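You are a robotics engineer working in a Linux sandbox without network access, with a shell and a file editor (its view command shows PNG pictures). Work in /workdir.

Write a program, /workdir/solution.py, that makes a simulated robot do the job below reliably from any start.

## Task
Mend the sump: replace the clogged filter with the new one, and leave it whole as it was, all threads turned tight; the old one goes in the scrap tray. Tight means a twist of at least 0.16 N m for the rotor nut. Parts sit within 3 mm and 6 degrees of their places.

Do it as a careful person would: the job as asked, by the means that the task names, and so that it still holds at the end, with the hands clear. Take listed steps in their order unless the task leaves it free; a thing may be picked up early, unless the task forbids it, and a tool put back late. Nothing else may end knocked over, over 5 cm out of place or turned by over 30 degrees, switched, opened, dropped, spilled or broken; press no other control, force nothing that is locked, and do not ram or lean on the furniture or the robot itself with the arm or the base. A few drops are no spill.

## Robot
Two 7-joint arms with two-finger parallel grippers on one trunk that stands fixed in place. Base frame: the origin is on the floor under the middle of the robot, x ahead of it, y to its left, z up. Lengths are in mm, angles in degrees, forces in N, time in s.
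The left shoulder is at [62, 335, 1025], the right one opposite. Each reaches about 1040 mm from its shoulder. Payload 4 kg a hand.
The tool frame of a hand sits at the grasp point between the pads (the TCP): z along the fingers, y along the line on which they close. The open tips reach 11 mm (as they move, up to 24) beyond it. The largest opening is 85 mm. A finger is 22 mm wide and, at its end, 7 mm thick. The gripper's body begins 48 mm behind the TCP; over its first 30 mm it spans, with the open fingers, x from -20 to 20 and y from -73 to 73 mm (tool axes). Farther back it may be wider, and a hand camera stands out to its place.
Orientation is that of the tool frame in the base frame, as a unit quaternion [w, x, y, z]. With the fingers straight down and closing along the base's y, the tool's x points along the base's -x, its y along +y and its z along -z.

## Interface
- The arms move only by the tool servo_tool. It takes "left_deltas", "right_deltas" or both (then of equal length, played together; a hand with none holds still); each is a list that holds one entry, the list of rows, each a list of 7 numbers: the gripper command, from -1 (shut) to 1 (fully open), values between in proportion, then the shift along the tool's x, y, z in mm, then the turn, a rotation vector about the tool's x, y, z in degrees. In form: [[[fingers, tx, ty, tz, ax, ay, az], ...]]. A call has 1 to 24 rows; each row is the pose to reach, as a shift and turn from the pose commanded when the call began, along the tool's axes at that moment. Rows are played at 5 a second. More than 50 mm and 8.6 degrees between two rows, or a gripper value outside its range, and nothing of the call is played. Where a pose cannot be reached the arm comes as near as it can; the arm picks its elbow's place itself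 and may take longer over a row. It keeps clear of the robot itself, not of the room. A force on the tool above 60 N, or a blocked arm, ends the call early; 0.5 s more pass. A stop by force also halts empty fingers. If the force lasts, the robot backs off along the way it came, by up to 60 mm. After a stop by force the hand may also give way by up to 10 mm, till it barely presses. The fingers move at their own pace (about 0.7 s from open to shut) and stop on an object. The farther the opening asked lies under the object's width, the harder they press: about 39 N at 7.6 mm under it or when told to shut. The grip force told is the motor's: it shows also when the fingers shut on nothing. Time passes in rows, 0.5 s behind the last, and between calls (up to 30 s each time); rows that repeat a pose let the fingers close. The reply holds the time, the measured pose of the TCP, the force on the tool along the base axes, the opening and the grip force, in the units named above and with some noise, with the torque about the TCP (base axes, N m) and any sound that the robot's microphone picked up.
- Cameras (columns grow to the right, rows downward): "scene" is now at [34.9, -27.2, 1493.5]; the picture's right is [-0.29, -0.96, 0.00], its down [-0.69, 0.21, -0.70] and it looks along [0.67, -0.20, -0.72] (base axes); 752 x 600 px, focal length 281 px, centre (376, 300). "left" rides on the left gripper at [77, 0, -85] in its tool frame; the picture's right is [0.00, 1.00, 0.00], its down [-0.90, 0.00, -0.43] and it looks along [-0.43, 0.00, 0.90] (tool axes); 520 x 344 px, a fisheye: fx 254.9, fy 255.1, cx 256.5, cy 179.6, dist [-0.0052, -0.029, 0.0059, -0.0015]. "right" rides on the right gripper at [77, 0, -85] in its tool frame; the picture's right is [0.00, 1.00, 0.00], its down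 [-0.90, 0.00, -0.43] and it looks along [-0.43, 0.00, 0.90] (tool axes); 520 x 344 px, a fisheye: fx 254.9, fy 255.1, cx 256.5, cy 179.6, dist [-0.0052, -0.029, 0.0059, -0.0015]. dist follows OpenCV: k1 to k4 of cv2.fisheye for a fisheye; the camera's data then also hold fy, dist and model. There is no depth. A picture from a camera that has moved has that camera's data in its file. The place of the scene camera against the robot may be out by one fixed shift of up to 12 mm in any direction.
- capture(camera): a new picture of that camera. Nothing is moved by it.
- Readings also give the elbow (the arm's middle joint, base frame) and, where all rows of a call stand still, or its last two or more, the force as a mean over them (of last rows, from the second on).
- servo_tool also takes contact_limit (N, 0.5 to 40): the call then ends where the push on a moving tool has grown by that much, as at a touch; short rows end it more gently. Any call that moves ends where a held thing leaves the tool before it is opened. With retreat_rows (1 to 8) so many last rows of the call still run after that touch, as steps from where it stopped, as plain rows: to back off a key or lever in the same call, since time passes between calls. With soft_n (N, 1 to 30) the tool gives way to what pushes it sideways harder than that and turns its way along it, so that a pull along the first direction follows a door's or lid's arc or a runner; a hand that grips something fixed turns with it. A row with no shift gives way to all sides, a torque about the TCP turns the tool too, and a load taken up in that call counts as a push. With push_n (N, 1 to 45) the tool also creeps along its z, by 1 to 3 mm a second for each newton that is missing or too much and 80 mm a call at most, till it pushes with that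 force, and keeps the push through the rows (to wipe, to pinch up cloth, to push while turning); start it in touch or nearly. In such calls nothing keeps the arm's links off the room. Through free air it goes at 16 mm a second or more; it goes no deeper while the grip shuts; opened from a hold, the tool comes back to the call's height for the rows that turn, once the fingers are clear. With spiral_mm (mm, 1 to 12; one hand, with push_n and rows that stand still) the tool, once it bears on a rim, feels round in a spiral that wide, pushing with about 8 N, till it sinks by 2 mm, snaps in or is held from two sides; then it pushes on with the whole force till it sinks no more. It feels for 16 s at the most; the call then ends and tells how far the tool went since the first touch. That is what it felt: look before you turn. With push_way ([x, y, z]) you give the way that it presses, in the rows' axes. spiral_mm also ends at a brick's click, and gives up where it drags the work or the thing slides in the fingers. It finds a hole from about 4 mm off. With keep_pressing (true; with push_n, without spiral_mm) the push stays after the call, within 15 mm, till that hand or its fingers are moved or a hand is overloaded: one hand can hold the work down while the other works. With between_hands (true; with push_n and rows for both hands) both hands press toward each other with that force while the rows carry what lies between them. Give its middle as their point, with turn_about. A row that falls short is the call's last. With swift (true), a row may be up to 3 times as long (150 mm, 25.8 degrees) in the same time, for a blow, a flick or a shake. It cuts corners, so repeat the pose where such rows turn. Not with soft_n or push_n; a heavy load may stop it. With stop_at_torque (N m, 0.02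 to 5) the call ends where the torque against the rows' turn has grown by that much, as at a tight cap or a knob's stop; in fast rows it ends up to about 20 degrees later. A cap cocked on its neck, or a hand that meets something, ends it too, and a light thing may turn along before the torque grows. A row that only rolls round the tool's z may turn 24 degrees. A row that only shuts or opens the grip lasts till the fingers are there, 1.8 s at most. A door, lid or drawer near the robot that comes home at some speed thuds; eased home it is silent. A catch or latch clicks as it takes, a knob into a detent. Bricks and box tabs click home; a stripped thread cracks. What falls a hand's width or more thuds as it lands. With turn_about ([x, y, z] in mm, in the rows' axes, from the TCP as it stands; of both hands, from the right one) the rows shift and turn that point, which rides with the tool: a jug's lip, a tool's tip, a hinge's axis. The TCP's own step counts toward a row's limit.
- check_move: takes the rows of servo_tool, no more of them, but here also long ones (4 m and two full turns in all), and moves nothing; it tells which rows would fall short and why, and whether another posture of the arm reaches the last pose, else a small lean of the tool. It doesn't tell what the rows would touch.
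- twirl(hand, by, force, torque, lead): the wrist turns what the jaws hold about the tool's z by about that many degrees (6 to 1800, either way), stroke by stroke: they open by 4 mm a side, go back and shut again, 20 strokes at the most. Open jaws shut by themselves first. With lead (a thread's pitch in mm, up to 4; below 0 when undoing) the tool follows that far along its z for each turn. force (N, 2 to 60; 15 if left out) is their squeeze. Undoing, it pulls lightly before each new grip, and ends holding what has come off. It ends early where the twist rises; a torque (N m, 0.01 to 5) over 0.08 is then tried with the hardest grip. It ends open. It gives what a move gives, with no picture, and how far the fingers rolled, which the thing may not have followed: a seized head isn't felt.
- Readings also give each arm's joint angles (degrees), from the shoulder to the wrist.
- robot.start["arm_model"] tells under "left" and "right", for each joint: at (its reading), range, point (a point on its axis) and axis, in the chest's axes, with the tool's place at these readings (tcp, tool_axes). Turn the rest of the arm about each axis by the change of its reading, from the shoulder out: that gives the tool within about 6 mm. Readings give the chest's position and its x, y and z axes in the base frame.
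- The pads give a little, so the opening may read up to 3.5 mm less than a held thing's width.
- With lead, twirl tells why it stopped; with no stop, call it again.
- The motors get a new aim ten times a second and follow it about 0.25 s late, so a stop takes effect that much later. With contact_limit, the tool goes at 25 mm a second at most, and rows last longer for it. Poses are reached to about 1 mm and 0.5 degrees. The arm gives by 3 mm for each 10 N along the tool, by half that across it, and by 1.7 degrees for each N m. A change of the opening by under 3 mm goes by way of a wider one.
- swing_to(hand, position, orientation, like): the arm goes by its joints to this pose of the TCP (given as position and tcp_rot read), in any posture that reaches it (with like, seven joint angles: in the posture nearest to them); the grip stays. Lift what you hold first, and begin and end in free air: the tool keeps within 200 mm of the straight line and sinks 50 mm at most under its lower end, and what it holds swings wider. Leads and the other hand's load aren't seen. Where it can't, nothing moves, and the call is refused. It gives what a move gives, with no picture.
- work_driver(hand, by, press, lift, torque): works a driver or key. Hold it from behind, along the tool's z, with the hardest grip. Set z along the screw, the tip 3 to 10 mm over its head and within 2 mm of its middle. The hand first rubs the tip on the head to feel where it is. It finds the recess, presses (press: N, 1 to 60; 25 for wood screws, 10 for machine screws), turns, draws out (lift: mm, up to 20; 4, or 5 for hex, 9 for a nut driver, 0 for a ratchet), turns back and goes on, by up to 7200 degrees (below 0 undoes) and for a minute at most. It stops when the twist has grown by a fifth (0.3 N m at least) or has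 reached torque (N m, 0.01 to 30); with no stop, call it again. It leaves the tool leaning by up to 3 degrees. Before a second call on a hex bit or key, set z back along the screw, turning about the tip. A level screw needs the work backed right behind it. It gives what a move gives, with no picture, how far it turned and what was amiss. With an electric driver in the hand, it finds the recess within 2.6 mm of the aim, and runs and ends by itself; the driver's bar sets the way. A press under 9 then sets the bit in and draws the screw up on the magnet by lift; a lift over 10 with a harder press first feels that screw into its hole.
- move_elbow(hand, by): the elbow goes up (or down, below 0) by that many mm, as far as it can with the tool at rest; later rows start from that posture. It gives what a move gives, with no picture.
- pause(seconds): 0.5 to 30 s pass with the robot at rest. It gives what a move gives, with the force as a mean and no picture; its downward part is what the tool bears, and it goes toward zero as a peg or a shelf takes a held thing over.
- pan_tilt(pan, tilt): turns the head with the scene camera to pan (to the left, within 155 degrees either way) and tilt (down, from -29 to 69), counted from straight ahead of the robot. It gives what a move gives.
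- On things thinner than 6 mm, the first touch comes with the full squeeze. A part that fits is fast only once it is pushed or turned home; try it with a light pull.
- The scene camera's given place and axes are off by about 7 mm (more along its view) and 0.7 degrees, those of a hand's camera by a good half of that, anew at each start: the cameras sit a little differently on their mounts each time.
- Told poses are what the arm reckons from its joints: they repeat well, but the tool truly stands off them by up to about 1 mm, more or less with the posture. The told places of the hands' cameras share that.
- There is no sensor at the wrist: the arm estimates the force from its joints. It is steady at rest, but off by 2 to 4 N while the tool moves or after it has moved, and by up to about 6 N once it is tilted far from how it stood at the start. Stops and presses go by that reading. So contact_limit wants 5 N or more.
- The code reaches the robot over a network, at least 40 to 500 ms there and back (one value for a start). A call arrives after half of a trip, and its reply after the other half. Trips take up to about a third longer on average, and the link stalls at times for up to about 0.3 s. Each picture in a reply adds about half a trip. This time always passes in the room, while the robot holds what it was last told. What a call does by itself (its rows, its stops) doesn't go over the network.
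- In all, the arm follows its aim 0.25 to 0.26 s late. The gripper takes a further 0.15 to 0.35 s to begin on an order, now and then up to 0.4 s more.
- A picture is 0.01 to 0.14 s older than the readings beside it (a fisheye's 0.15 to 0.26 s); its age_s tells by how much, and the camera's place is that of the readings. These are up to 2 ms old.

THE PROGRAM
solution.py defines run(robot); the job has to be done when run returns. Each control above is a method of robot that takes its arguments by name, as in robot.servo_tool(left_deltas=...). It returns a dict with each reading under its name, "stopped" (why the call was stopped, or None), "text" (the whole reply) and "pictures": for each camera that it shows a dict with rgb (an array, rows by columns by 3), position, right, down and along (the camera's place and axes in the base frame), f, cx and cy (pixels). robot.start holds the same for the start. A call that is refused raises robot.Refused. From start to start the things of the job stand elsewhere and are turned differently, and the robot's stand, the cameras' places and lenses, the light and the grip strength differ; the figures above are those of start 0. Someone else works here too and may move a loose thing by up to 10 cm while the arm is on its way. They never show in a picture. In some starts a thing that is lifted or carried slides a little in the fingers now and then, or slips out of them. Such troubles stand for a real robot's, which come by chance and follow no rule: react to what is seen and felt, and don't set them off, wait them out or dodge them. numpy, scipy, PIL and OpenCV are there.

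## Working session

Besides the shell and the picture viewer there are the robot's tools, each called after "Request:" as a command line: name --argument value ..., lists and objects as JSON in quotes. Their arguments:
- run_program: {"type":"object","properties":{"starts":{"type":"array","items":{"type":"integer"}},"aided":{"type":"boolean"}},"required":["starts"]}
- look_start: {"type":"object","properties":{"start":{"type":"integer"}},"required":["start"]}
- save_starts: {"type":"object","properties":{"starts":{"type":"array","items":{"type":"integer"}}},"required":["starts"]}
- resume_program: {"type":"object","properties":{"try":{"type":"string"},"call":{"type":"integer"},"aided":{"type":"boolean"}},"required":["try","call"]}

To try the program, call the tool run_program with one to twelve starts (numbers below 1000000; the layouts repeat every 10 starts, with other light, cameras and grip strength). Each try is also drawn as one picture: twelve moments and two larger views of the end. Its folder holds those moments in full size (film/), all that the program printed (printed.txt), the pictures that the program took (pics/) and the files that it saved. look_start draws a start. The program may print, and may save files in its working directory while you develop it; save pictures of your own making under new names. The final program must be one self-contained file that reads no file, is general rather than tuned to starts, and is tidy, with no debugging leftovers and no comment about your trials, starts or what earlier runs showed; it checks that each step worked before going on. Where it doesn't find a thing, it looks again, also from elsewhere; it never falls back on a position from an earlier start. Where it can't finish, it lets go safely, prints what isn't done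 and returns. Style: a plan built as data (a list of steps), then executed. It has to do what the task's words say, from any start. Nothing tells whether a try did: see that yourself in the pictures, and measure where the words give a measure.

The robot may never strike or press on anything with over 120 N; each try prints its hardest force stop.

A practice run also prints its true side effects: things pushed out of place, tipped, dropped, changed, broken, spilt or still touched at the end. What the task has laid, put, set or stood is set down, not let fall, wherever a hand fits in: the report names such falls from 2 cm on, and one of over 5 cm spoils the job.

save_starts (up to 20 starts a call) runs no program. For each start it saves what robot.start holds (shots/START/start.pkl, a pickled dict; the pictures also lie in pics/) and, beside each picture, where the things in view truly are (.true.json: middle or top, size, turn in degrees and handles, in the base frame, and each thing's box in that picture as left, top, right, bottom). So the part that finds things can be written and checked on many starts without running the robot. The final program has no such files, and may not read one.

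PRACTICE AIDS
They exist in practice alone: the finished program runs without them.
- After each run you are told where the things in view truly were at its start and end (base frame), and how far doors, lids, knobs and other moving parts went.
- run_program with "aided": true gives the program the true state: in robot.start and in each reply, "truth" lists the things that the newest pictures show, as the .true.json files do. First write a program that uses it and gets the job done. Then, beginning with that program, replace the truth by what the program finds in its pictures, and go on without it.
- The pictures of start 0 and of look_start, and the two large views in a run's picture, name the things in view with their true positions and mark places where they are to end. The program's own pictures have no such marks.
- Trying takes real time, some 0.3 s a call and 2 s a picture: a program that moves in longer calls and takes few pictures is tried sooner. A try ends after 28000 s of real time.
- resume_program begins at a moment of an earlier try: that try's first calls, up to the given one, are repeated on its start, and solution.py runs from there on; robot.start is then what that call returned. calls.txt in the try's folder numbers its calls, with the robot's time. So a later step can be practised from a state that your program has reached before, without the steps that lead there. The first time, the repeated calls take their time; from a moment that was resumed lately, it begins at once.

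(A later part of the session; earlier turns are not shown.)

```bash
            for arm in self.arms:
                aside = arm.shoulder + rot(z=arm.sign * outward) @ [400, 0, 110]
                arm.swing(arm.facing(aside, lean=22))
            if turn or outward < 0:
                self.robot.pan_tilt(pan=pan + turn, tilt=45)
            scene = self.capture("scene")
            for arm in reversed(self.arms):
                for sump in sumps_in([scene, self.snap(arm)]):
                    yield sump, scene

    def measure_sump(self, rough):
        """The sump's pose, fitted together with the camera's mounting; None if it is not a sump."""
        arm, views, pixels = self.arm, [], []
        for back, wind, lean in SURVEY_VIEWS:
            self.check_free(arm.move(arm.facing(rough((0, 0, STUD_Z + 3)), back, wind, lean)))
            view = self.snap()
            expected = view.project(rough(NUT_MIDDLE))
            blobs = [middle for middle, _ in view.blobs("orange", 120) if length(middle - expected) < 70]
            if not blobs:
                return None, views
            views.append(view)
            pixels.append(min(blobs, key=lambda middle: length(middle - expected)))
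        nut, shift = triangulate(views, pixels, trust=0.05)
        for view in views:
            view.camera = view.told @ Pose(shift)
        turns = [rough.R @ rot(z=turn) for turn in np.arange(-24, 25, 1.5)]
        sump = max((Pose(nut - R @ NUT_MIDDLE, R) for R in turns), key=lambda s: support(WHOLE_SUMP, s, views))
        sump, correction = calibrate(views, sump, Pose(shift), (5, 4, 4, 3, 3, 2, 2, 2))
        if support(WHOLE_SUMP, sump, views) < 0.4:
            return None, views
        self.correction = correction
        return sump, views

    def survey(self):
        """Find the sump and the things round it, and keep room for the parts that come off."""
        for rough, scene in self.sight_sump():
            self.arm = min(self.arms, key=lambda arm: length(arm.shoulder - rough.p))
            sump, views = self.measure_sump(rough)
            if sump:
                break
        else:
            raise Trouble("the sump is not to be seen")
        bench = self.bench = Bench(sump, self.arm)
        for view in [scene] + views:
            bench.add_view(view)
        for part in (LEAFLET, NEW_FILTER, TRAY):
            fits = [self.find_on_bench(part, [view], sump.p, 700, part.rests[:1])
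                    for view in views + [scene] * (part is TRAY)]
            if part is LEAFLET:
                poses = [refine(part.shape, pose, views, LEVEL) for _, pose in fits if pose]
                fits = [(merit(part.shape, pose, views), pose) for pose in poses]
            score, pose = best_of(fits)
            if score > MAYBE:
                bench.where[part] = pose
        self.locate(NEW_FILTER)
        self.locate(TRAY)
        bench.keep_room([STRAINER, ROTOR, BASKET, NUT])

    def find_on_bench(self, part, views, centre, radius, tilts):
        bench, eye = self.bench, views[0].camera.p
        places = places_round(centre, radius, 6 if part.shape.radius < 150 else 12)
        places = bench.open_ground(places[length(places - eye[:2]) < 2.2 * (eye[2] - bench.level)], eye)
        return best_of(fit for fit in find_resting(part, views, bench.level, places, tilts)
                       if bench.possible(part, fit[1]))

    def find_seated(self, part, views):
        """Fit of a part that is in its seat, or stuck a little above it."""
        shape, seat = part.exposed, self.bench.seats[part]
        starts, spin = [seat], 0 if shape.is_round else 2
        if part is ROTOR:
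            turns = Pose.stack([seat.spun(turn) for turn in range(-90, 90, 2)])
            starts.append(turns[score_poses(shape, turns, views, 2.5).argmax()])
        pose = max((refine(shape, start.raised(up), views, (2, 2, 3, 2, 2, spin))
                    for start in starts for up in (0, 4, 8)), key=lambda fit: merit(shape, fit, views))
        if self.bench.place_of(part, pose) == IN_SUMP:
            up = pose.p[2] - seat.p[2]
            level = Pose(seat.p + UP * up * (up > 3), rot(z=pose.yaw))
            pose = refine(shape, level, views, (2, 2, 0.2, 0, 0, spin))
        return part_merit(part, pose, views, built_in=True) + AS_EXPECTED, pose

    def find_tumbled(self, part, views, centre):
        """Fit of a part that may lie anyhow about the centre."""
        many = self.bench.tumbled(part, centre, 20000 if part.shape.is_round else 80000)
        spread = (4, 4, 4) + (min(12.0, 400 / part.shape.radius),) * 3
        poses = [refine(part.shape, pose, views, FREE) for pose in search(part.shape, many, views, spread, seeds=60)]
        return best_of((part_merit(part, pose, views) - 0.04, pose) for pose in poses)

    def guesses(self, part, views, near):
        """Fits of the part to the views, beginning with the likeliest places."""
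        bench, middle = self.bench, near(part.shape.middle)
        place = bench.place_of(part, near)
        if part in bench.seats and length((near.p - bench.seats[part].p)[:2]) < 60:
            yield self.find_seated(part, views)
        if place != IN_SUMP:
            pose = refine(part.shape, near, views, LEVEL if place == ON_BENCH else (3, 3, 1, 1.5, 1.5, 1.5))
            yield part_merit(part, pose, views) + AS_EXPECTED * (max(near.apart(pose)) < 4), pose
        if part is not TRAY and TRAY in bench.where and length(near.p - bench.where[TRAY].p) < 200:
            floor = bench.where[TRAY].raised(TRAY_FLOOR).p
            yield best_of(find_resting(part, views, floor[2], places_round(floor, 60, 6), part.rests))
        yield self.find_on_bench(part, views, middle, 30, part.rests)
        yield self.find_on_bench(part, views, middle, 400, part.rests)

    def recognise(self, part, views, near):
        """The best fit of the part to the views, and its merit."""
        best = (0.0, None)
        for guess in self.guesses(part, views, near):
            best = best_of([best, guess])
            if best[0] > CERTAIN:
                break
        score, pose = best
        return score, pose and turned_like(part, pose, near)

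    def examine(self, part, point, near, closely):
        """Look for the part about the point, from three sides unless one look is enough."""
        views, fits = [], []
        for view in filter(None, (self.look_at(point, wind) for wind in (0, 80, -80))):
            views.append(view)
            fits.append(self.recognise(part, [view], near))
            score, pose = fits[-1]
            if score > CERTAIN and (not closely or length((pose.p - point)[:2]) > 100):
                return fits[-1]
        if not views:
            return 0.0, None
        joint = best_of([self.recognise(part, views, best_of(fits)[1] or near), self.find_tumbled(part, views, point)])
        return joint if joint[0] > SURE else best_of([joint, *fits])

    def search_points(self, part, centre):
        """Points to examine: where the part was, the sump, then whatever a sweep shows like it."""
        bench = self.bench
        yield centre
        if part in bench.seats and length((centre - bench.sump.p)[:2]) > 50:
            yield bench.sump((0, 0, RIM_Z))
        sweep = bench.open_ground(places_round(centre, 900, 180))
        sweep = sweep[length(sweep - self.arm.shoulder[:2]) < 850]
        for xy in sweep[np.argsort(length(sweep - centre[:2]))]:
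            view = self.look_at(np.r_[xy, bench.level + 60])
            score, pose = self.find_on_bench(part, [view], xy, 400, part.rests) if view else (0.0, None)
            if score > MAYBE:
                yield pose(part.shape.middle)

    def locate(self, part, closely=False):
        """Find the part, wherever it is now."""
        last = self.bench.where.get(part, self.bench.sump)
        for point in self.search_points(part, last(part.shape.middle)):
            score, pose = self.examine(part, point, last, closely)
            if score > MAYBE and length((pose(part.shape.middle) - point)[:2]) > 80:
                score, pose = self.examine(part, pose(part.shape.middle), pose, closely)
            if score > SURE:
                self.bench.where[part] = pose
                return pose
        raise Missing(f"the {part.name} is not to be seen")


E
cat > src/8_job.py <<'E'
# ---------------------------------------------------------------- handling the parts

TRIES = 7
STAND_OFF = 45.0        # from a grip back to where the hand has a last look
PITCH = 1.25
TIGHT = 0.35            # N m, about twice what the nut needs


class Job(Scout):
    """Picks the parts up, and puts them down or builds them in."""

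    def choose_grip(self, part, to):
        """A grip that takes the part to its goal or else to a better pose on the bench."""
        bench = self.bench
        pose = bench.where[part]
        if part.shape.is_round:
            side = np.cross(UP, pose.axis if 8 < pose.tilt < 172 else pose.p - self.arm.shoulder)
            pose = bench.where[part] = pose.spun(bearing(side @ pose.R) - 90)
        straight = [grip for grip in part.grips if grip.lean == 0]
        grips = straight if part is NUT and bench.place_of(part, pose) == IN_SUMP else part.grips
        plan = bench.plan(part, pose, straight if part is NUT and to == IN_SUMP else grips,
                          bench.targets(part, to))
        if plan:
            return to, plan
        for tilt in part.rests[:2]:
            plan = bench.plan(part, pose, grips, bench.spots(part, tilt))
            if plan:
                return ON_BENCH, plan
        raise Trouble("it cannot be gripped where it lies")

    def approach(self, hand):
        """From the stand-off, bring the open fingers round what they are to grip."""
        near = hand.backed(STAND_OFF - 15)
        self.check_free(self.arm.move(near, 8))
        self.arm.settle(near, 0.8)
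        if self.feel(hand, 4) > 2.5:
            self.arm.move(near, 8)
            raise Trouble("the fingers met something on the way to it")
        self.arm.settle(hand)

    def reach_for(self, part, to):
        """Bring the fingers round the part; returns the grip, and where it can go with that."""
        bench = self.bench
        for _ in range(4):
            via, (grip, opening, target) = self.choose_grip(part, to)
            before = bench.where[part]
            self.travel((before @ grip.pose).backed(STAND_OFF), opening)
            score, pose = self.recognise(part, [self.snap()], before)
            if score < MAYBE:
                raise Trouble("it is no longer where it was seen")
            bench.where[part] = pose
            if max(before.apart(pose)) < 6:
                self.approach(pose @ grip.pose)
                return grip, via, target
        raise Trouble("it is not seen twice in the same place")

    def pick(self, part, to):
        """Grip the part and lift it; returns where it can go with that grip."""
        arm, bench = self.arm, self.bench
        grip, via, target = self.reach_for(part, to)
        pose = bench.where[part]
        arm.set_opening(0)
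        if abs(arm.width - grip.width + 1) > 4:
            self.let_go(grip.width)
            raise Trouble("the fingers did not close on it as they should")
        in_hand = arm.pose.inv() @ pose
        between_pads = in_hand(grip.pose([0, 0, tip_reach(grip.width) - PAD_DEPTH]))
        self.held, self.grip = part, grip._replace(pose=in_hand.shifted([0, -between_pads[1], 0]).inv())
        if part is NUT and bench.place_of(part, pose) == IN_SUMP:
            self.unscrew()
        elif bench.place_of(part, pose) == ON_BENCH:
            bench.bare[bench.footprint(part.shape, pose, 15)] = 1
        rise = bench.lift_from(part, self.held_pose(arm.pose))
        self.check_free(arm.move(arm.pose.raised(rise), 5, contact_limit=25))
        return via, target

    def unscrew(self):
        for _ in range(6):
            if "come off" in self.arm.twirl(-720, lead=-PITCH):
                return
        self.held = None
        self.let_go(self.grip.width)
        raise Trouble("it does not come off")

    def aim(self, to, target):
        """The target as it was if that still serves, else a new one for the part as it is held."""
        bench, part = self.bench, self.held
        if target and to == IN_TRAY:
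            target = Pose(bench.where[TRAY].raised(TRAY_FLOOR).p, target.R)
        if target and to == ON_BENCH and bench.room_for(part)[bench.footprint(part.shape, target)].min() < 5:
            target = None
        plan = (target and bench.plan(part, None, [self.grip], ([target], np.zeros(1)))
                or bench.plan(part, None, [self.grip], bench.targets(part, to)))
        if not plan:
            raise Trouble(f"as it is held it cannot be put {to}")
        return plan[2]

    def carry(self, to, target):
        """Take the held part to just over its target, with looks on the way; returns the target."""
        arm, bench = self.arm, self.bench
        for looks in range(12):
            target = self.aim(to, target)
            over = (target @ self.grip.pose).raised(bench.lift_from(self.held, target))
            gap = max(arm.pose.apart(over))
            if looks and gap < 12:
                if gap > 2.5:
                    self.check_free(arm.move(over, 5, contact_limit=25))
                return target
            self.travel(over, leg=LEG)
            view = self.snap()
            if to == IN_TRAY and length(arm.pose.p - over.p) < 10:
                score, pose = self.recognise(TRAY, [view], bench.where[TRAY])
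                bench.where[TRAY] = pose if score > MAYBE else self.locate(TRAY)
        raise Trouble(f"it cannot be carried to its place {to}")

    def put(self, to, target=None):
        """Leave the held part at its goal; returns whether it is seen there afterwards."""
        bench, part = self.bench, self.held
        target = self.carry(to, target)
        if to == IN_SUMP:
            self.insert(target)
        else:
            self.set_down(target)
        bench.kept.pop(part, None)
        self.let_go(self.grip.width)
        score, pose = self.recognise(part, [self.snap()], bench.where[part])
        if score > MAYBE:
            bench.where[part] = pose
        return score > SURE and bench.place_of(part, pose) == to

    def set_down(self, target):
        """Lower the held part till it stands."""
        for _ in range(2):
            below = (target @ self.grip.pose).raised(-5)
            if self.feel(below, 2.5) < 11:
                return
            self.snap()
        raise Trouble("something is in the way under it")

    def insert(self, target):
        """Lower the held part into its seat, feeling round for it where it meets a rim."""
        arm, part = self.arm, self.held

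        def left_to_go():
            return arm.pose.p[2] - (target @ self.grip.pose).p[2]

        home = 11 if part is NUT else 3
        arm.settle((target @ self.grip.pose).raised(part.entry + 6))
        self.feel((target @ self.grip.pose).raised(-4), 2.5)
        for _ in range(3):
            if left_to_go() > home:
                self.snap()
            if left_to_go() <= home:
                return
            self.check_hold(arm.play([arm.pose] * 3, push_n=10, spiral_mm=4,
                                     push_way=[float(v) for v in -UP @ arm.pose.R]))
            self.feel(arm.pose.raised(-left_to_go() - 4), 2.5)
        if left_to_go() > home:
            raise Trouble("it does not go in")

    def let_go(self, width):
        """Open the fingers and draw them back."""
        arm = self.arm
        if self.held:
            self.bench.where[self.held], self.held = self.held_pose(arm.pose), None
        arm.set_opening(width + 10)
        arm.move(arm.within_reach(arm.pose.backed(STAND_OFF)), 8)

    def put_aside(self):
        """Put the held part on the bench, upright if its grip allows."""
        bench, part = self.bench, self.held
        for tilt in part.rests:
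            plan = bench.plan(part, None, [self.grip], bench.spots(part, tilt))
            if plan:
                return self.put(ON_BENCH, plan[2])
        self.feel(self.arm.pose.raised(-250), 4)
        return self.let_go(self.grip.width)

    def uncover(self, part, to):
        """Free a part that has dropped under the rotor."""
        bench = self.bench
        pose, rotor = bench.where[part], bench.where[ROTOR]
        if part is NUT and pose.p[2] < rotor.p[2] and gap_between(
                part.shape, Pose(np.r_[pose.p[:2], rotor.p[2]], pose.R), ROTOR.shape, rotor) < 12:
            self.bring(ROTOR, ON_BENCH)
            self.bring(part, ON_BENCH)
            if to == IN_SUMP:
                self.bring(ROTOR, IN_SUMP)

    def bring(self, part, to):
        """Get the part to its goal, trying again after each trouble."""
        for attempt in range(TRIES):
            try:
                if self.held:
                    self.put_aside()
                self.locate(part, closely=attempt > 0)
                self.uncover(part, to)
                if self.bench.place_of(part, self.bench.where[part]) == to != IN_SUMP:
                    return
                via, target = self.pick(part, to)
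                if self.put(via, target) and via == to:
                    return
            except Trouble as trouble:
                print(f"{part.name}: {trouble}")
                if isinstance(trouble, Missing) and attempt > 1:
                    break
        raise Trouble(f"the {part.name} could not be put {to}")

    def turn_nut_home(self):
        """Turn the nut till the twist rises; returns whether it is then down on its seat."""
        arm, bench = self.arm, self.bench
        grip, _, _ = self.reach_for(NUT, IN_SUMP)
        stops = (arm.twirl(720, lead=PITCH, torque=TIGHT) for _ in range(5))
        tight = any("torque" in stop for stop in stops) and "torque" in arm.twirl(60, lead=PITCH, torque=TIGHT)
        self.let_go(grip.width + 4)
        score, pose = self.find_seated(NUT, [self.snap()])
        bench.where[NUT] = pose
        return tight and score > SURE and pose.p[2] - bench.seats[NUT].p[2] < 3.5

    def tighten_nut(self):
        for _ in range(3):
            try:
                if self.turn_nut_home():
                    return
                print(f"{NUT.name}: it is not tight on its seat")
            except Trouble as trouble:
                print(f"{NUT.name}: {trouble}")
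            self.bring(NUT, IN_SUMP)
        raise Trouble(f"the {NUT.name} does not get tight")

    def align_rotor(self):
        """Turn the rotor back by one of its arms if it has spun along with the nut."""
        arm, bench = self.arm, self.bench
        for _ in range(3):
            pose = self.locate(ROTOR)
            turn = twist(pose.R.T @ turned_like(ROTOR, bench.seats[ROTOR], pose).R)
            if abs(turn) < 3:
                return
            grip = min(ROTOR_ARM_GRIPS, key=lambda g: arm.strain(pose @ g.pose, STAND_OFF)
                       + arm.strain(pose.spun(turn) @ g.pose, STAND_OFF))
            self.travel((pose @ grip.pose).backed(STAND_OFF), grip.width + 16)
            self.approach(pose @ grip.pose)
            arm.set_opening(grip.width + 3)
            turns = np.linspace(0, turn + math.copysign(1, turn), 2 + int(abs(turn) / 3))
            arm.play([pose.spun(angle) @ grip.pose for angle in turns], contact_limit=12)
            bench.where[ROTOR] = pose.spun(turn)
            self.let_go(grip.width)
        raise Trouble(f"the {ROTOR.name} does not stay in line")

    def withdraw(self):
        """Put down what is still held, and take the hand away."""
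        try:
            if self.held:
                self.put_aside()
        except Trouble:
            if self.held:
                self.feel(self.arm.pose.raised(-250), 4)
                self.let_go(self.grip.width)
        if self.bench:
            self.travel(self.arm.facing(self.arm.shoulder + [400, 0, 90]))


# ---------------------------------------------------------------- the plan

PLAN = [
    ("find the sump, the new filter and the tray", Job.survey, ()),
    ("unscrew the rotor nut", Job.bring, (NUT, ON_BENCH)),
    ("lift off the spray rotor", Job.bring, (ROTOR, ON_BENCH)),
    ("take out the basket", Job.bring, (BASKET, ON_BENCH)),
    ("lift off the strainer", Job.bring, (STRAINER, ON_BENCH)),
    ("put the clogged filter in the scrap tray", Job.bring, (OLD_FILTER, IN_TRAY)),
    ("put the new filter in", Job.bring, (NEW_FILTER, IN_SUMP)),
    ("put the strainer back", Job.bring, (STRAINER, IN_SUMP)),
    ("put the basket back", Job.bring, (BASKET, IN_SUMP)),
    ("put the spray rotor back", Job.bring, (ROTOR, IN_SUMP)),
    ("set the rotor nut on its stud", Job.bring, (NUT, IN_SUMP)),
    ("turn the rotor nut tight", Job.tighten_nut, ()),
    ("see that the rotor stands as it did", Job.align_rotor, ()),
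    ("see that the clogged filter is still in the tray", Job.bring, (OLD_FILTER, IN_TRAY)),
]


def run(robot):
    job = Job(robot)
    for number, (_, action, arguments) in enumerate(PLAN):
        try:
            action(job, *arguments)
        except Trouble as trouble:
            print(f"Stopped: {trouble}. Not done: " + "; ".join(step[0] for step in PLAN[number:]) + ".")
            break
    else:
        print("The filter is replaced and the sump is whole again.")
    try:
        job.withdraw()
    except Trouble as trouble:
        print(f"The hand could not be taken away: {trouble}.")
E
python3 - <<'E'
import sys; sys.path.insert(0,'/workdir')
from sub import sub
sub(4,'''

def hand_rotation''','''

class Missing(Trouble):
    """A thing was looked for everywhere, in vain."""


def hand_rotation''')
sub(2,'''BASKET = Part(''','''ROTOR_ARM_GRIPS = [grip for x in (-70, 70) for grip in grips_on(28, 5, (0, 180), FROM_ABOVE[:3], x)]
BASKET = Part(''')
E
```

```text
(no output)
```

```bash
cd /workdir && ls -la . src && wc -l src/*.py && cat mk.sh && cat devtail.py
```

```text
.:
total 212
drwxr-xr-x  9 agent agent  4096 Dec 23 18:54 .
drwxr-xr-x 22 root  root   4096 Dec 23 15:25 ..
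-rw-r--r--  1 agent agent   176 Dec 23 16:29 cal0.npy
-rw-r--r--  1 agent agent  3446 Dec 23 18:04 dev.py
-rw-r--r--  1 agent agent  3677 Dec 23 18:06 devtail.py
-rw-r--r--  1 agent agent   587 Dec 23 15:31 dump.py
-rw-r--r--  1 agent agent  1329 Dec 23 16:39 e1.py
-rw-r--r--  1 agent agent  2290 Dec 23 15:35 geo.py
-rwxr-xr-x  1 agent agent    89 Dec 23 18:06 hl
-rw-r--r--  1 agent agent  3363 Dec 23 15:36 lib0.py
-rw-r--r--  1 agent agent  1651 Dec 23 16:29 m1.py
-rw-r--r--  1 agent agent  1310 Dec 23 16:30 m2.py
-rw-r--r--  1 agent agent  2623 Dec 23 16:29 meas.py
-rwxr-xr-x  1 agent agent   188 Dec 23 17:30 mk.sh
-rw-r--r--  1 agent agent   868 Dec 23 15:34 mont.py
-rw-r--r--  1 agent agent   740 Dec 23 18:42 moves.py
drwxr-xr-x  2 agent agent  4096 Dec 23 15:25 pics
drwxr-xr-x 34 agent agent  4096 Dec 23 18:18 runs
-rw-r--r--  1 agent agent   534 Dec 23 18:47 seestat.py
drwxr-xr-x 22 agent agent  4096 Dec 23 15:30 shots
-rw-r--r--  1 agent agent 71814 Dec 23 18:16 solution.py
drwxr-xr-x  2 agent agent  4096 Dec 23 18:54 src
drwxr-xr-x  2 agent agent  4096 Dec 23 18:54 src_013
drwxr-xr-x  3 agent agent  4096 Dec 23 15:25 start0
-rw-r--r--  1 agent agent   193 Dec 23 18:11 sub.py
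-rw-r--r--  1 agent agent  1309 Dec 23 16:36 t1.py
-rw-r--r--  1 agent agent  1335 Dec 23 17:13 t2.py
-rw-r--r--  1 agent agent   649 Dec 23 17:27 t3.py
-rw-r--r--  1 agent agent  1086 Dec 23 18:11 t4.py
-rw-r--r--  1 agent agent   735 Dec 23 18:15 t4b.py
-rw-r--r--  1 agent agent   550 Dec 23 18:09 t5.py
-rw-r--r--  1 agent agent   977 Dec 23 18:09 t6.py
-rw-r--r--  1 agent agent   986 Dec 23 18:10 t6b.py
-rw-r--r--  1 agent agent  1091 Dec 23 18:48 t7.py
-rw-r--r--  1 agent agent  2674 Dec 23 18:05 tune.py
drwxr-xr-x  2 agent agent  4096 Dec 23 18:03 v

src:
total 104
drwxr-xr-x 2 agent agent  4096 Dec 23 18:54 .
drwxr-xr-x 9 agent agent  4096 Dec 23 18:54 ..
-rw-r--r-- 1 agent agent  9495 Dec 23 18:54 1_geometry.py
-rw-r--r-- 1 agent agent  6636 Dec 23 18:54 2_models.py
-rw-r--r-- 1 agent agent 19179 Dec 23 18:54 3_vision.py
-rw-r--r-- 1 agent agent  5728 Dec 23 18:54 4_arm.py
-rw-r--r-- 1 agent agent 11922 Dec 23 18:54 5_bench.py
-rw-r--r-- 1 agent agent  4937 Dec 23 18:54 6_mover.py
-rw-r--r-- 1 agent agent 11643 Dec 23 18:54 7_scout.py
-rw-r--r-- 1 agent agent 13207 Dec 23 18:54 8_job.py
  260 src/1_geometry.py
  125 src/2_models.py
  379 src/3_vision.py
  131 src/4_arm.py
  235 src/5_bench.py
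  101 src/6_mover.py
  223 src/7_scout.py
  296 src/8_job.py
 1750 total
#!/bin/sh
cd /workdir; cat src/[1-9]_*.py > solution.py; [ "$1" = final ] || cat devtail.py "$@" >> solution.py; python3 -m py_compile solution.py && rm -rf __pycache__; wc -l solution.py


# ======== development logging
import pickle as _pk, time as _tm, traceback as _tb
_LOG=open('log.txt','w'); _VIEWS=[]; _ST={'t':0,'n':0,'truth':None,'pic':0}
def _log(*a):
    print('%3d %6.1f'%(_ST['n'],_ST['t']),*a,file=_LOG,flush=True)
def _ps(p): return 'None' if p is None else '%s y%.1f t%.1f'%(p.p.round(1),p.yaw,p.tilt)
def _tr(part):
    n={'new filter':'filter'}.get(part.name,part.name)
    for t in _ST['truth'] or []:
        if t['name']==n and 'centre' in t: return 'TRUE %s y%s t%s z%s'%(t['centre'],t['yaw'],t['tilt'],t['foot_top_z'][0])
    return ''
class _Robot:
    def __init__(s,r): s.r=r; s.start=r.start; s.Refused=r.Refused
    def __getattr__(s,k):
        f=getattr(s.r,k)
        def g(**a):
            try: r=f(**a)
            except s.Refused as e: _log('REFUSED',k,e); raise
            _ST['n']+=1; _ST['t']=r.get('time_s',_ST['t'])
            if k=='capture': _ST['truth']=r.get('truth'); _ST['pic']=r['pictures'][a['camera']]; _ST['cam']=a['camera']
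            else:
                o={x:(y if not isinstance(y,list) else '') for x,y in a.items() if not x.endswith('deltas')}
                rows=a.get('right_deltas') or a.get('left_deltas')
                extra=[l for l in r['text'].split('\n') if l.split(':')[0] not in r and l.strip()]
                snd={x:r[x] for x in r if 'sound' in x or 'heard' in x}
                _log('   .',k,len(rows[0]) if rows else '',o or '',r['right_position'],'F',r['right_force'],'w',r['right_width'],'q',[round(q) for q in r['right_joint angles']],*(['STOP:',r['stopped']] if r['stopped'] else []),snd or '',' | '.join(extra)[:300])
                new={x:r[x] for x in r if x not in s.start and x not in snd and 'allow a turn' not in x and 'mean force' not in x and 'stopped in' not in x}
                if new: _log('     +',new)
            return r
        return g
def _wrap(cls,name,after):
    f=getattr(cls,name)
    def g(self,*a,**k):
        t=_tm.process_time(); r=f(self,*a,**k); after(self,a,r,_tm.process_time()-t); return r
    setattr(cls,name,g)
def _snap(j,a,v,dt):
    b=j.bench; T=lambda p:(p.p,p.R)
    pic=dict(_ST['pic']); pic['rgb']=cv2.imencode('.png',np.asarray(pic['rgb']))[1]
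    _pk.dump(dict(pic=pic,cast=j.casts[_ST['cam']],hand=T(v.hand),camera=T(v.camera),w=(a[0] if a else j.arm).width,held=j.held and j.held.name,
        grip=j.held and T(j.grip.pose),where=b and {p.name:T(q) for p,q in b.where.items()},sump=b and T(b.sump),truth=_ST['truth']),open('v%03d.pkl'%_ST['n'],'wb'))
_wrap(Scout,'snap',_snap)
_wrap(Scout,'measure_sump',lambda j,a,r,dt:_log('SUMP',_ps(r[0]),j.correction.p.round(1),_tr(STRAINER)))
_wrap(Scout,'recognise',lambda j,a,r,dt:_log('SEE',a[0].name,'%.2f'%r[0],_ps(r[1]),_tr(a[0]),'%.1fs'%dt))
_wrap(Job,'choose_grip',lambda j,a,r,dt:_log('PLAN',a[0].name,r[0],'lean',r[1][0].lean,'open',r[1][1],'wind %.0f'%j.arm.wind(j.bench.where[a[0]]@r[1][0].pose),'->',_ps(r[1][2]),'wind %.0f'%j.arm.wind(r[1][2]@r[1][0].pose),'%.1fs'%dt))
_fih=find_in_hand
def find_in_hand(part,expected,pads,view):
    p=_fih(part,expected,pads,view); H=view.hand.R
    _log('INHAND',part.name,'%.2f'%merit(part.shape,p,[view]),'d',((p.p-expected.p)@H).round(1),'rot',(rotvec(p.R@expected.R.T)@H).round(1),_ps(p),_tr(part)); return p
_wrap(Job,'put',lambda j,a,r,dt:_log('PUT',a[0],r))
_ins=Job.insert
def _insert(j,target):
    _log('INSERT',j.held.name,_ps(target),'hand',(target@j.grip.pose).p.round(1)); _ins(j,target)
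Job.insert=_insert
_ti=Trouble.__init__
def _tinit(s,*a): _log('TROUBLE',*a); _ti(s,*a)
Trouble.__init__=_tinit
_run=run
def run(robot):
    try: _run(_Robot(robot))
    except Exception: _log(_tb.format_exc()); raise
    _log('END')
```

```bash
cd /workdir && cat src/1_*.py src/2_*.py
```

```text
"""Replace the clogged filter of a dishwasher sump.

The sump is taken apart from the top (nut, rotor, basket, strainer), the filters are
exchanged, and it is built up again.  Parts are found by fitting models of their outlines
to the hand camera's pictures.  Lengths are in mm, angles in degrees, forces in N.
"""
import functools
import itertools
import math
from typing import NamedTuple

import cv2
import numpy as np
from scipy.ndimage import maximum_filter1d
from scipy.spatial.transform import Rotation

# ---------------------------------------------------------------- geometry

UP = np.array([0.0, 0.0, 1.0])
FINGERS_DOWN = np.diag([-1.0, 1.0, -1.0])


def rot(x=0.0, y=0.0, z=0.0):
    return Rotation.from_rotvec([x, y, z], degrees=True).as_matrix()


def rotvec(matrix):
    return Rotation.from_matrix(matrix).as_rotvec(degrees=True)


def unit(v):
    return v / (np.linalg.norm(v, axis=-1, keepdims=True) + 1e-12)


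def wrap(angle):
    return (angle + 180.0) % 360.0 - 180.0


def length(v):
    return np.linalg.norm(v, axis=-1)


def bearing(v):
    return np.degrees(np.arctan2(v[..., 1], v[..., 0]))


def angle_between(a, b):
    return np.degrees(np.arccos(np.clip((unit(a) * unit(b)).sum(-1), -1.0, 1.0)))


def twist(R):
    """How much of a rotation is a turn about the z axis."""
    return np.degrees(np.arctan2(R[..., 1, 0] - R[..., 0, 1], R[..., 0, 0] + R[..., 1, 1]))


def swing(a, b):
    """Rotation vector of the shortest turn that takes direction a to direction b."""
    return unit(np.cross(a, b)) * angle_between(a, b)


def ramp(value, zero, one):
    return np.clip((value - zero) / (one - zero), 0.0, 1.0)


class Pose:
    """A place and a rotation, or an array of them."""

    def __init__(self, p=(0.0, 0.0, 0.0), R=np.eye(3)):
        self.p, self.R = np.array(p, float), np.array(R, float)

    @staticmethod
    def stack(poses):
        return Pose([pose.p for pose in poses], [pose.R for pose in poses])

    def __getitem__(self, index):
        return Pose(self.p[index], self.R[index])

    def __matmul__(self, other):
        return Pose(self.p + (self.R @ other.p[..., None])[..., 0], self.R @ other.R)

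    def __call__(self, points):
        shift = self.p[:, None] if self.p.ndim > 1 else self.p
        return np.asarray(points, float) @ np.swapaxes(self.R, -1, -2) + shift

    def inv(self):
        return Pose(-self.R.T @ self.p, self.R.T)

    def shifted(self, v):
        return Pose(self.p + v, self.R)

    def raised(self, dz):
        return self.shifted(np.multiply.outer(dz, UP))

    def backed(self, distance):
        return self.shifted(-distance * self.axis)

    def spun(self, angle):
        """The same pose, turned about its own z axis."""
        return Pose(self.p, self.R @ rot(z=angle))

    def apart(self, other):
        """Distance and angle to another pose."""
        return length(other.p - self.p), length(rotvec(other.R @ self.R.T))

    @property
    def axis(self):
        return self.R[..., 2]

    @property
    def tilt(self):
        return angle_between(self.axis, UP)

    @property
    def yaw(self):
        return bearing(self.R[..., 0])


def circle(radius, z, x=0.0):
    """Points and tangents along a level circle."""
    a = np.linspace(0, 2 * np.pi, int(12 + 1.3 * radius), endpoint=False)
    return (np.c_[x + radius * np.cos(a), radius * np.sin(a), np.full(len(a), z)],
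            np.c_[-np.sin(a), np.cos(a), np.zeros(len(a))])


def segment(a, b):
    """Points and tangents along a straight line."""
    a, b = np.array(a, float), np.array(b, float)
    n = max(1, round(0.9 * math.sqrt(np.linalg.norm(b - a))))
    return a + np.outer((np.arange(n) + 0.5) / n, b - a), np.tile(unit(b - a), (n, 1))


def polygon(corners, z):
    return [segment([*a, z], [*b, z]) for a, b in zip(corners, np.roll(corners, -1, 0))]


def rectangle(x0, x1, y0, y1):
    return np.array([[x0, y0], [x1, y0], [x1, y1], [x0, y1]], float)


class Prism:
    """Convex solid: a counter-clockwise outline between two heights."""

    def __init__(self, corners, z0, z1):
        self.corners, self.z0, self.z1 = np.array(corners, float), z0, z1
        along = unit(np.roll(self.corners, -1, 0) - self.corners)
        self.normals = np.r_[np.c_[along[:, 1], -along[:, 0], 0 * along[:, 0]], [UP, -UP]]
        self.offsets = np.r_[(self.normals[:-2, :2] * self.corners).sum(1), z1, -z0]

    def gap(self, points):
        return (points @ self.normals.T - self.offsets).max(-1)

    def crosses(self, start, ends):
        """Which straight lines from start to the ends pass through the solid."""
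        room = self.offsets - 0.2 - self.normals @ start
        rate = (ends - start) @ self.normals.T
        t = room / np.where(np.abs(rate) < 1e-9, 1e-9, rate)
        enter = np.where(rate <= -1e-9, t, 0.0).max(1)
        return enter < np.where(rate > -1e-9, t, 1.0).min(1)

    def edges(self, eye):
        if self.z1 - self.z0 < 2.5:
            return polygon(self.corners, self.z1 if eye[2] > self.z1 else self.z0)
        return (polygon(self.corners, self.z0) + polygon(self.corners, self.z1)
                + [segment([*c, self.z0], [*c, self.z1]) for c in self.corners])

    def hull(self):
        rims = [e[0] for z in (self.z0, self.z1) for e in polygon(self.corners, z)]
        return np.concatenate(rims + [self.uprights(self.corners)])

    def filling(self, step):
        low, high = np.r_[self.corners.min(0), self.z0], np.r_[self.corners.max(0), self.z1]
        axes = map(np.linspace, low, high, 2 + ((high - low) // step).astype(int))
        grid = np.stack(np.meshgrid(*axes), -1).reshape(-1, 3)
        return grid[self.gap(grid) < 0.1]

    def uprights(self, corners):
        heights = np.linspace(self.z0, self.z1, 2 + int((self.z1 - self.z0) / 12))
        return np.array([[*c, z] for c in corners for z in heights])


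class Cylinder(Prism):
    def __init__(self, radius, z0, z1, x=0.0):
        a = np.linspace(0, 2 * np.pi, 20, endpoint=False)
        super().__init__(np.c_[x + radius * np.cos(a), radius * np.sin(a)], z0, z1)
        self.radius, self.x = radius, x

    def edges(self, eye):
        lines = [circle(self.radius, z, self.x) for z in (self.z0, self.z1)]
        dx, dy = eye[0] - self.x, eye[1]
        if math.hypot(dx, dy) > 1.2 * self.radius:
            half = math.acos(self.radius / math.hypot(dx, dy))
            for a in (math.atan2(dy, dx) - half, math.atan2(dy, dx) + half):
                xy = [self.x + self.radius * math.cos(a), self.radius * math.sin(a)]
                lines.append(segment([*xy, self.z0], [*xy, self.z1]))
        return lines

    def hull(self):
        rims = [circle(self.radius, z, self.x)[0] for z in (self.z0, self.z1)]
        return np.concatenate(rims + [self.uprights(self.corners[::4])])


def box(x0, x1, y0, y1, z0, z1):
    return Prism(rectangle(x0, x1, y0, y1), z0, z1)


class Shape:
    """A thing's solids, and the edges that a camera sees of it."""

    def __init__(self, solids, colour=None, marks=(), drawn=None, core=(), is_round=False):
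        self.solids, self.colour, self.marks, self.is_round = solids, colour, list(marks), is_round
        self.drawn = solids if drawn is None else drawn
        self.hull = np.concatenate([s.hull() for s in solids])
        self.middle = (self.hull.min(0) + self.hull.max(0)) / 2
        self.radius = np.linalg.norm(self.hull - self.middle, axis=1).max()
        self.core = np.array(core if len(core) else [self.middle], float)
        self.sketches = {}

    @functools.lru_cache(None)
    def points(self, step):
        """Points all through the thing, at most a step apart."""
        return np.concatenate([self.hull] + [s.filling(step) for s in self.solids])

    def gap(self, points):
        return np.min([s.gap(points) for s in self.solids], axis=0)

    def hides(self, eye, points):
        return np.any([s.crosses(eye, points) for s in self.solids], axis=0)

    def outline(self, eye):
        """Edge points in view of the eye, their tangents, and which lie on the silhouette.

        On the silhouette the tangents run counter-clockwise round the thing as the eye sees it.
        """
        lines = self.marks + [e for s in self.drawn for e in s.edges(eye)]
        points, tangents = (np.concatenate(part) for part in zip(*lines))
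        seen = ~self.hides(eye, points)
        points, tangents = points[seen], tangents[seen]
        side = 1.5 * unit(np.cross(points - eye, tangents))
        right, left = (~self.hides(eye, eye + 4 * (points + s - eye)) for s in (side, -side))
        return points, np.where(left[:, None], -tangents, tangents), right ^ left

    def sketch(self, direction):
        """A sparse outline, kept for each coarse direction of view."""
        if direction not in self.sketches:
            points, tangents, outer = self.outline(
                self.middle + unit(np.array(direction, float)) * (150 + self.radius))
            pick = np.unique(np.linspace(0, len(points) - 1, 56).astype(int))
            self.sketches[direction] = points[pick], tangents[pick], outer[pick]
        return self.sketches[direction]


def gap_between(a, pose_a, b, pose_b):
    """About how far two shapes are from touching; below 0 where they overlap."""
    rough = length(pose_a(a.middle) - pose_b(b.middle)) - a.radius - b.radius
    if rough > 30:
        return rough
    relative = pose_a.inv() @ pose_b
    return min(a.gap(relative(b.hull)).min(), b.gap(relative.inv()(a.hull)).min())


# ---------------------------------------------------------------- the hand

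PAD_DEPTH = 8.0     # from the finger tips back to where the pads bear


def tip_reach(width):
    """How far the finger tips stand beyond the TCP at this opening."""
    return math.sqrt(57.0 ** 2 - (width / 2 - 5) ** 2) - 32.5


def finger_boxes(width):
    """The fingers in the tool frame, as (x0, x1, y0, y1, z0, z1)."""
    tip, y = tip_reach(width), width / 2
    spans = [(11, y, y + 7, tip - 20, tip), (11, y, y + 11, tip - 38, tip - 20),
             (16, y, y + 31, tip - 56, tip - 38), (20, 0, max(66, y + 31), -80, min(-40, tip - 56))]
    return [(-x, x, *sorted((s * y0, s * y1)), z0, z1) for x, y0, y1, z0, z1 in spans for s in (1, -1)]


@functools.lru_cache(None)
def hand_shape(width):
    """The fingers, the hand camera and the wrist, in the tool frame."""
    return Shape([box(*b) for b in finger_boxes(width)]
                 + [box(40, 98, -22, 22, -130, -72), Cylinder(40, -150, -80), Cylinder(48, -360, -150)])


class Grip(NamedTuple):
    pose: Pose      # of the tool, in the frame of the part
    width: float
    lean: float     # from the part's axis


def grips_on(width, tip_z, azimuths, leans, x=0.0):
    """Grips across a part's axis whose finger tips end at tip_z; leans over 90 come from below."""
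    grips = []
    for azimuth, lean, side in itertools.product(azimuths, leans, (1, -1)):
        if side > 0 or lean % 180:
            R = rot(z=azimuth) @ rot(y=side * lean) @ FINGERS_DOWN
            dip = PAD_DEPTH * abs(R[2, 2]) + 11 * abs(R[2, 0])
            pads = Pose((x, 0, tip_z + (dip if lean <= 90 else -dip)), R)
            grips.append(Grip(pads.backed(tip_reach(width) - PAD_DEPTH), width, lean))
    return grips


# ---------------------------------------------------------------- the things of the job

class Part:
    """A loose thing.  Its frame is at the middle of its foot, with z up as it is built in."""

    def __init__(self, name, shape, rests, seat=(0, 0, 0), entry=0.0, grips=(), exposed=None, token=None):
        self.name, self.shape = name, shape
        self.rests = rests                  # tilts at which it can lie on something level
        self.seat = Pose(seat)              # its place in the frame of the sump
        self.entry = entry                  # height over that place at which it enters the sump
        self.grips = grips
        self.exposed = exposed or shape     # what can be seen of it when it is built in
        self.token = token                  # a detail that tells it from things of like outline


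POST_X, WELL_X, FLOOR_Z, PLATE_Z, RIM_Z, STUD_Z = 45.0, -45.0, 50.0, 71.2, 73.0, 139.0
TRAY_FLOOR = 4.0
ROTOR_ARM = np.array([[13, -16.6], [138, -10.7], [138, 10.7], [13, 16.6]])
STRAINER_TAB = box(0, 10, -20, 20, 2.2, 21)
ALL_ROUND = range(0, 360, 15)
FROM_ABOVE, FROM_BELOW = (0, 8, 16, 24, 32, 40, 50, 60, 70, 80, 90), (100, 115, 130, 145, 160, 180)


def filter_part(name, colour):
    shape = Shape([Cylinder(23.6, 0, 46), Cylinder(26, 46, 62.5)], colour, [circle(21, 62.5)],
                  core=[(0, 0, 12), (0, 0, 31), (0, 0, 50)], is_round=True)
    exposed = Shape([Cylinder(26, 46, 62.5)], colour, [circle(21, 62.5)],
                    core=[(23, 0, 62), (-23, 0, 62), (0, 23, 62), (0, -23, 62)], is_round=True)
    grips = grips_on(52, 47, ALL_ROUND, FROM_ABOVE) + grips_on(48, 30, ALL_ROUND, FROM_BELOW)
    return Part(name, shape, [0, 90, 180], (WELL_X, 0, 6), 44, grips, exposed)


NUT = Part("rotor nut",
           Shape([Cylinder(9, 0, 5.5), Cylinder(15.8, 5.5, 17)], "orange",
                 [circle(4.1, 17), circle(4.1, 0)], core=[(8, 0, 11), (-8, 0, 11)], is_round=True),
           [0, 90, 180], (POST_X, 0, 125), 14,
           grips_on(32, 5, ALL_ROUND, FROM_ABOVE) + grips_on(32, 14, ALL_ROUND, FROM_BELOW))
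ROTOR = Part("spray rotor",
             Shape([Cylinder(21, 0, 22), Prism(ROTOR_ARM, 3, 18), Prism(-ROTOR_ARM, 3, 18)], "grey",
                   [circle(6.3, 22)], core=[(x, 0, 12) for x in (-120, -70, -15, 15, 70, 120)]),
             [0], (POST_X, 0, 102), 37, grips_on(42, 4, (0, 180), FROM_ABOVE[:6]))
ROTOR_ARM_GRIPS = [grip for x in (-70, 70) for grip in grips_on(28, 5, (0, 180), FROM_ABOVE[:3], x)]
BASKET = Part("blue basket",
              Shape([Cylinder(17.6, 0, 39.7), Cylinder(27.2, 39.7, 42.5), Cylinder(12.2, 42.5, 61)],
                    "blue", core=[(0, 0, 10), (0, 0, 35), (0, 0, 52)], is_round=True),
              [0, 77, 180], (WELL_X, 0, 32), 38.5,
              grips_on(26, 44, ALL_ROUND, FROM_ABOVE) + grips_on(36, 28, ALL_ROUND, FROM_BELOW),
              Shape([Cylinder(27.2, 39.7, 42.5), Cylinder(12.2, 42.5, 61)], "blue", is_round=True))
STRAINER = Part("flat strainer",
                Shape([box(-96, 96, -60, 60, 0, 2.2), STRAINER_TAB], "grey",
                      [circle(21, 2.2, WELL_X), circle(10.8, 2.2, POST_X)],
                      core=[(x, y, 1) for x in (-80, 0, 80) for y in (-45, 45)]),
                [0], (0, 0, 69), 70,
                grips_on(40, 4, (0, 180), FROM_ABOVE[:4], 5) + grips_on(10, 4, (90, 270), FROM_ABOVE[:6], 5),
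                token=Shape([STRAINER_TAB]))
OLD_FILTER = filter_part("clogged filter", "brown")
NEW_FILTER = filter_part("new filter", "grey")
TRAY = Part("scrap tray",
            Shape([box(-65, 65, -55, 55, 0, TRAY_FLOOR)]
                  + [box(x - 1.5, x + 1.5, -55, 55, 0, 35) for x in (-63.5, 63.5)]
                  + [box(-65, 65, y - 1.5, y + 1.5, 0, 35) for y in (-53.5, 53.5)], "red",
                  drawn=[box(-64, 64, -54, 54, 0, 35)],
                  core=[(x, y, 20) for x in (-45, 45) for y in (-35, 35)]), [0])
LEAFLET = Part("leaflet",
               Shape([box(-210, 210, -148, 148, 0, 2)], "grey",
                     core=[(x, y, 1) for x in (-190, 0, 190) for y in (-138, 138)]), [63])

HOUSING = Shape(
    [box(-100, 100, -64, 64, 0, FLOOR_Z), box(-60, 45, 64, 106, 0, FLOOR_Z), box(-122, 122, -10, 10, 0, 8),
     Cylinder(10, FLOOR_Z, 102, POST_X), Cylinder(6, 102, 125, POST_X), Cylinder(4, 125, STUD_Z, POST_X)]
    + [box(x - 5, x + 5, -64, 64, FLOOR_Z, RIM_Z) for x in (-95, 95)]
    + [box(-100, 100, y - 5, y + 5, FLOOR_Z, RIM_Z) for y in (-59, 59)])
WHOLE_SUMP = Shape(
    [box(-100, 100, -64, 64, 0, PLATE_Z), Cylinder(21, 102, 124, POST_X),
     Cylinder(15.8, 130.5, 142, POST_X), Cylinder(27.2, 71.7, 74.5, WELL_X),
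     Cylinder(12.2, 74.5, 93, WELL_X)],
    marks=[circle(4.1, 142, POST_X)] + polygon(rectangle(-96, 96, -60, 60), PLATE_Z)
    + polygon(rectangle(-100, 100, -64, 64), RIM_Z))
WHOLE_SUMP.drawn = WHOLE_SUMP.solids[1:]
NUT_MIDDLE = NUT.seat((0, 0, 11))
```

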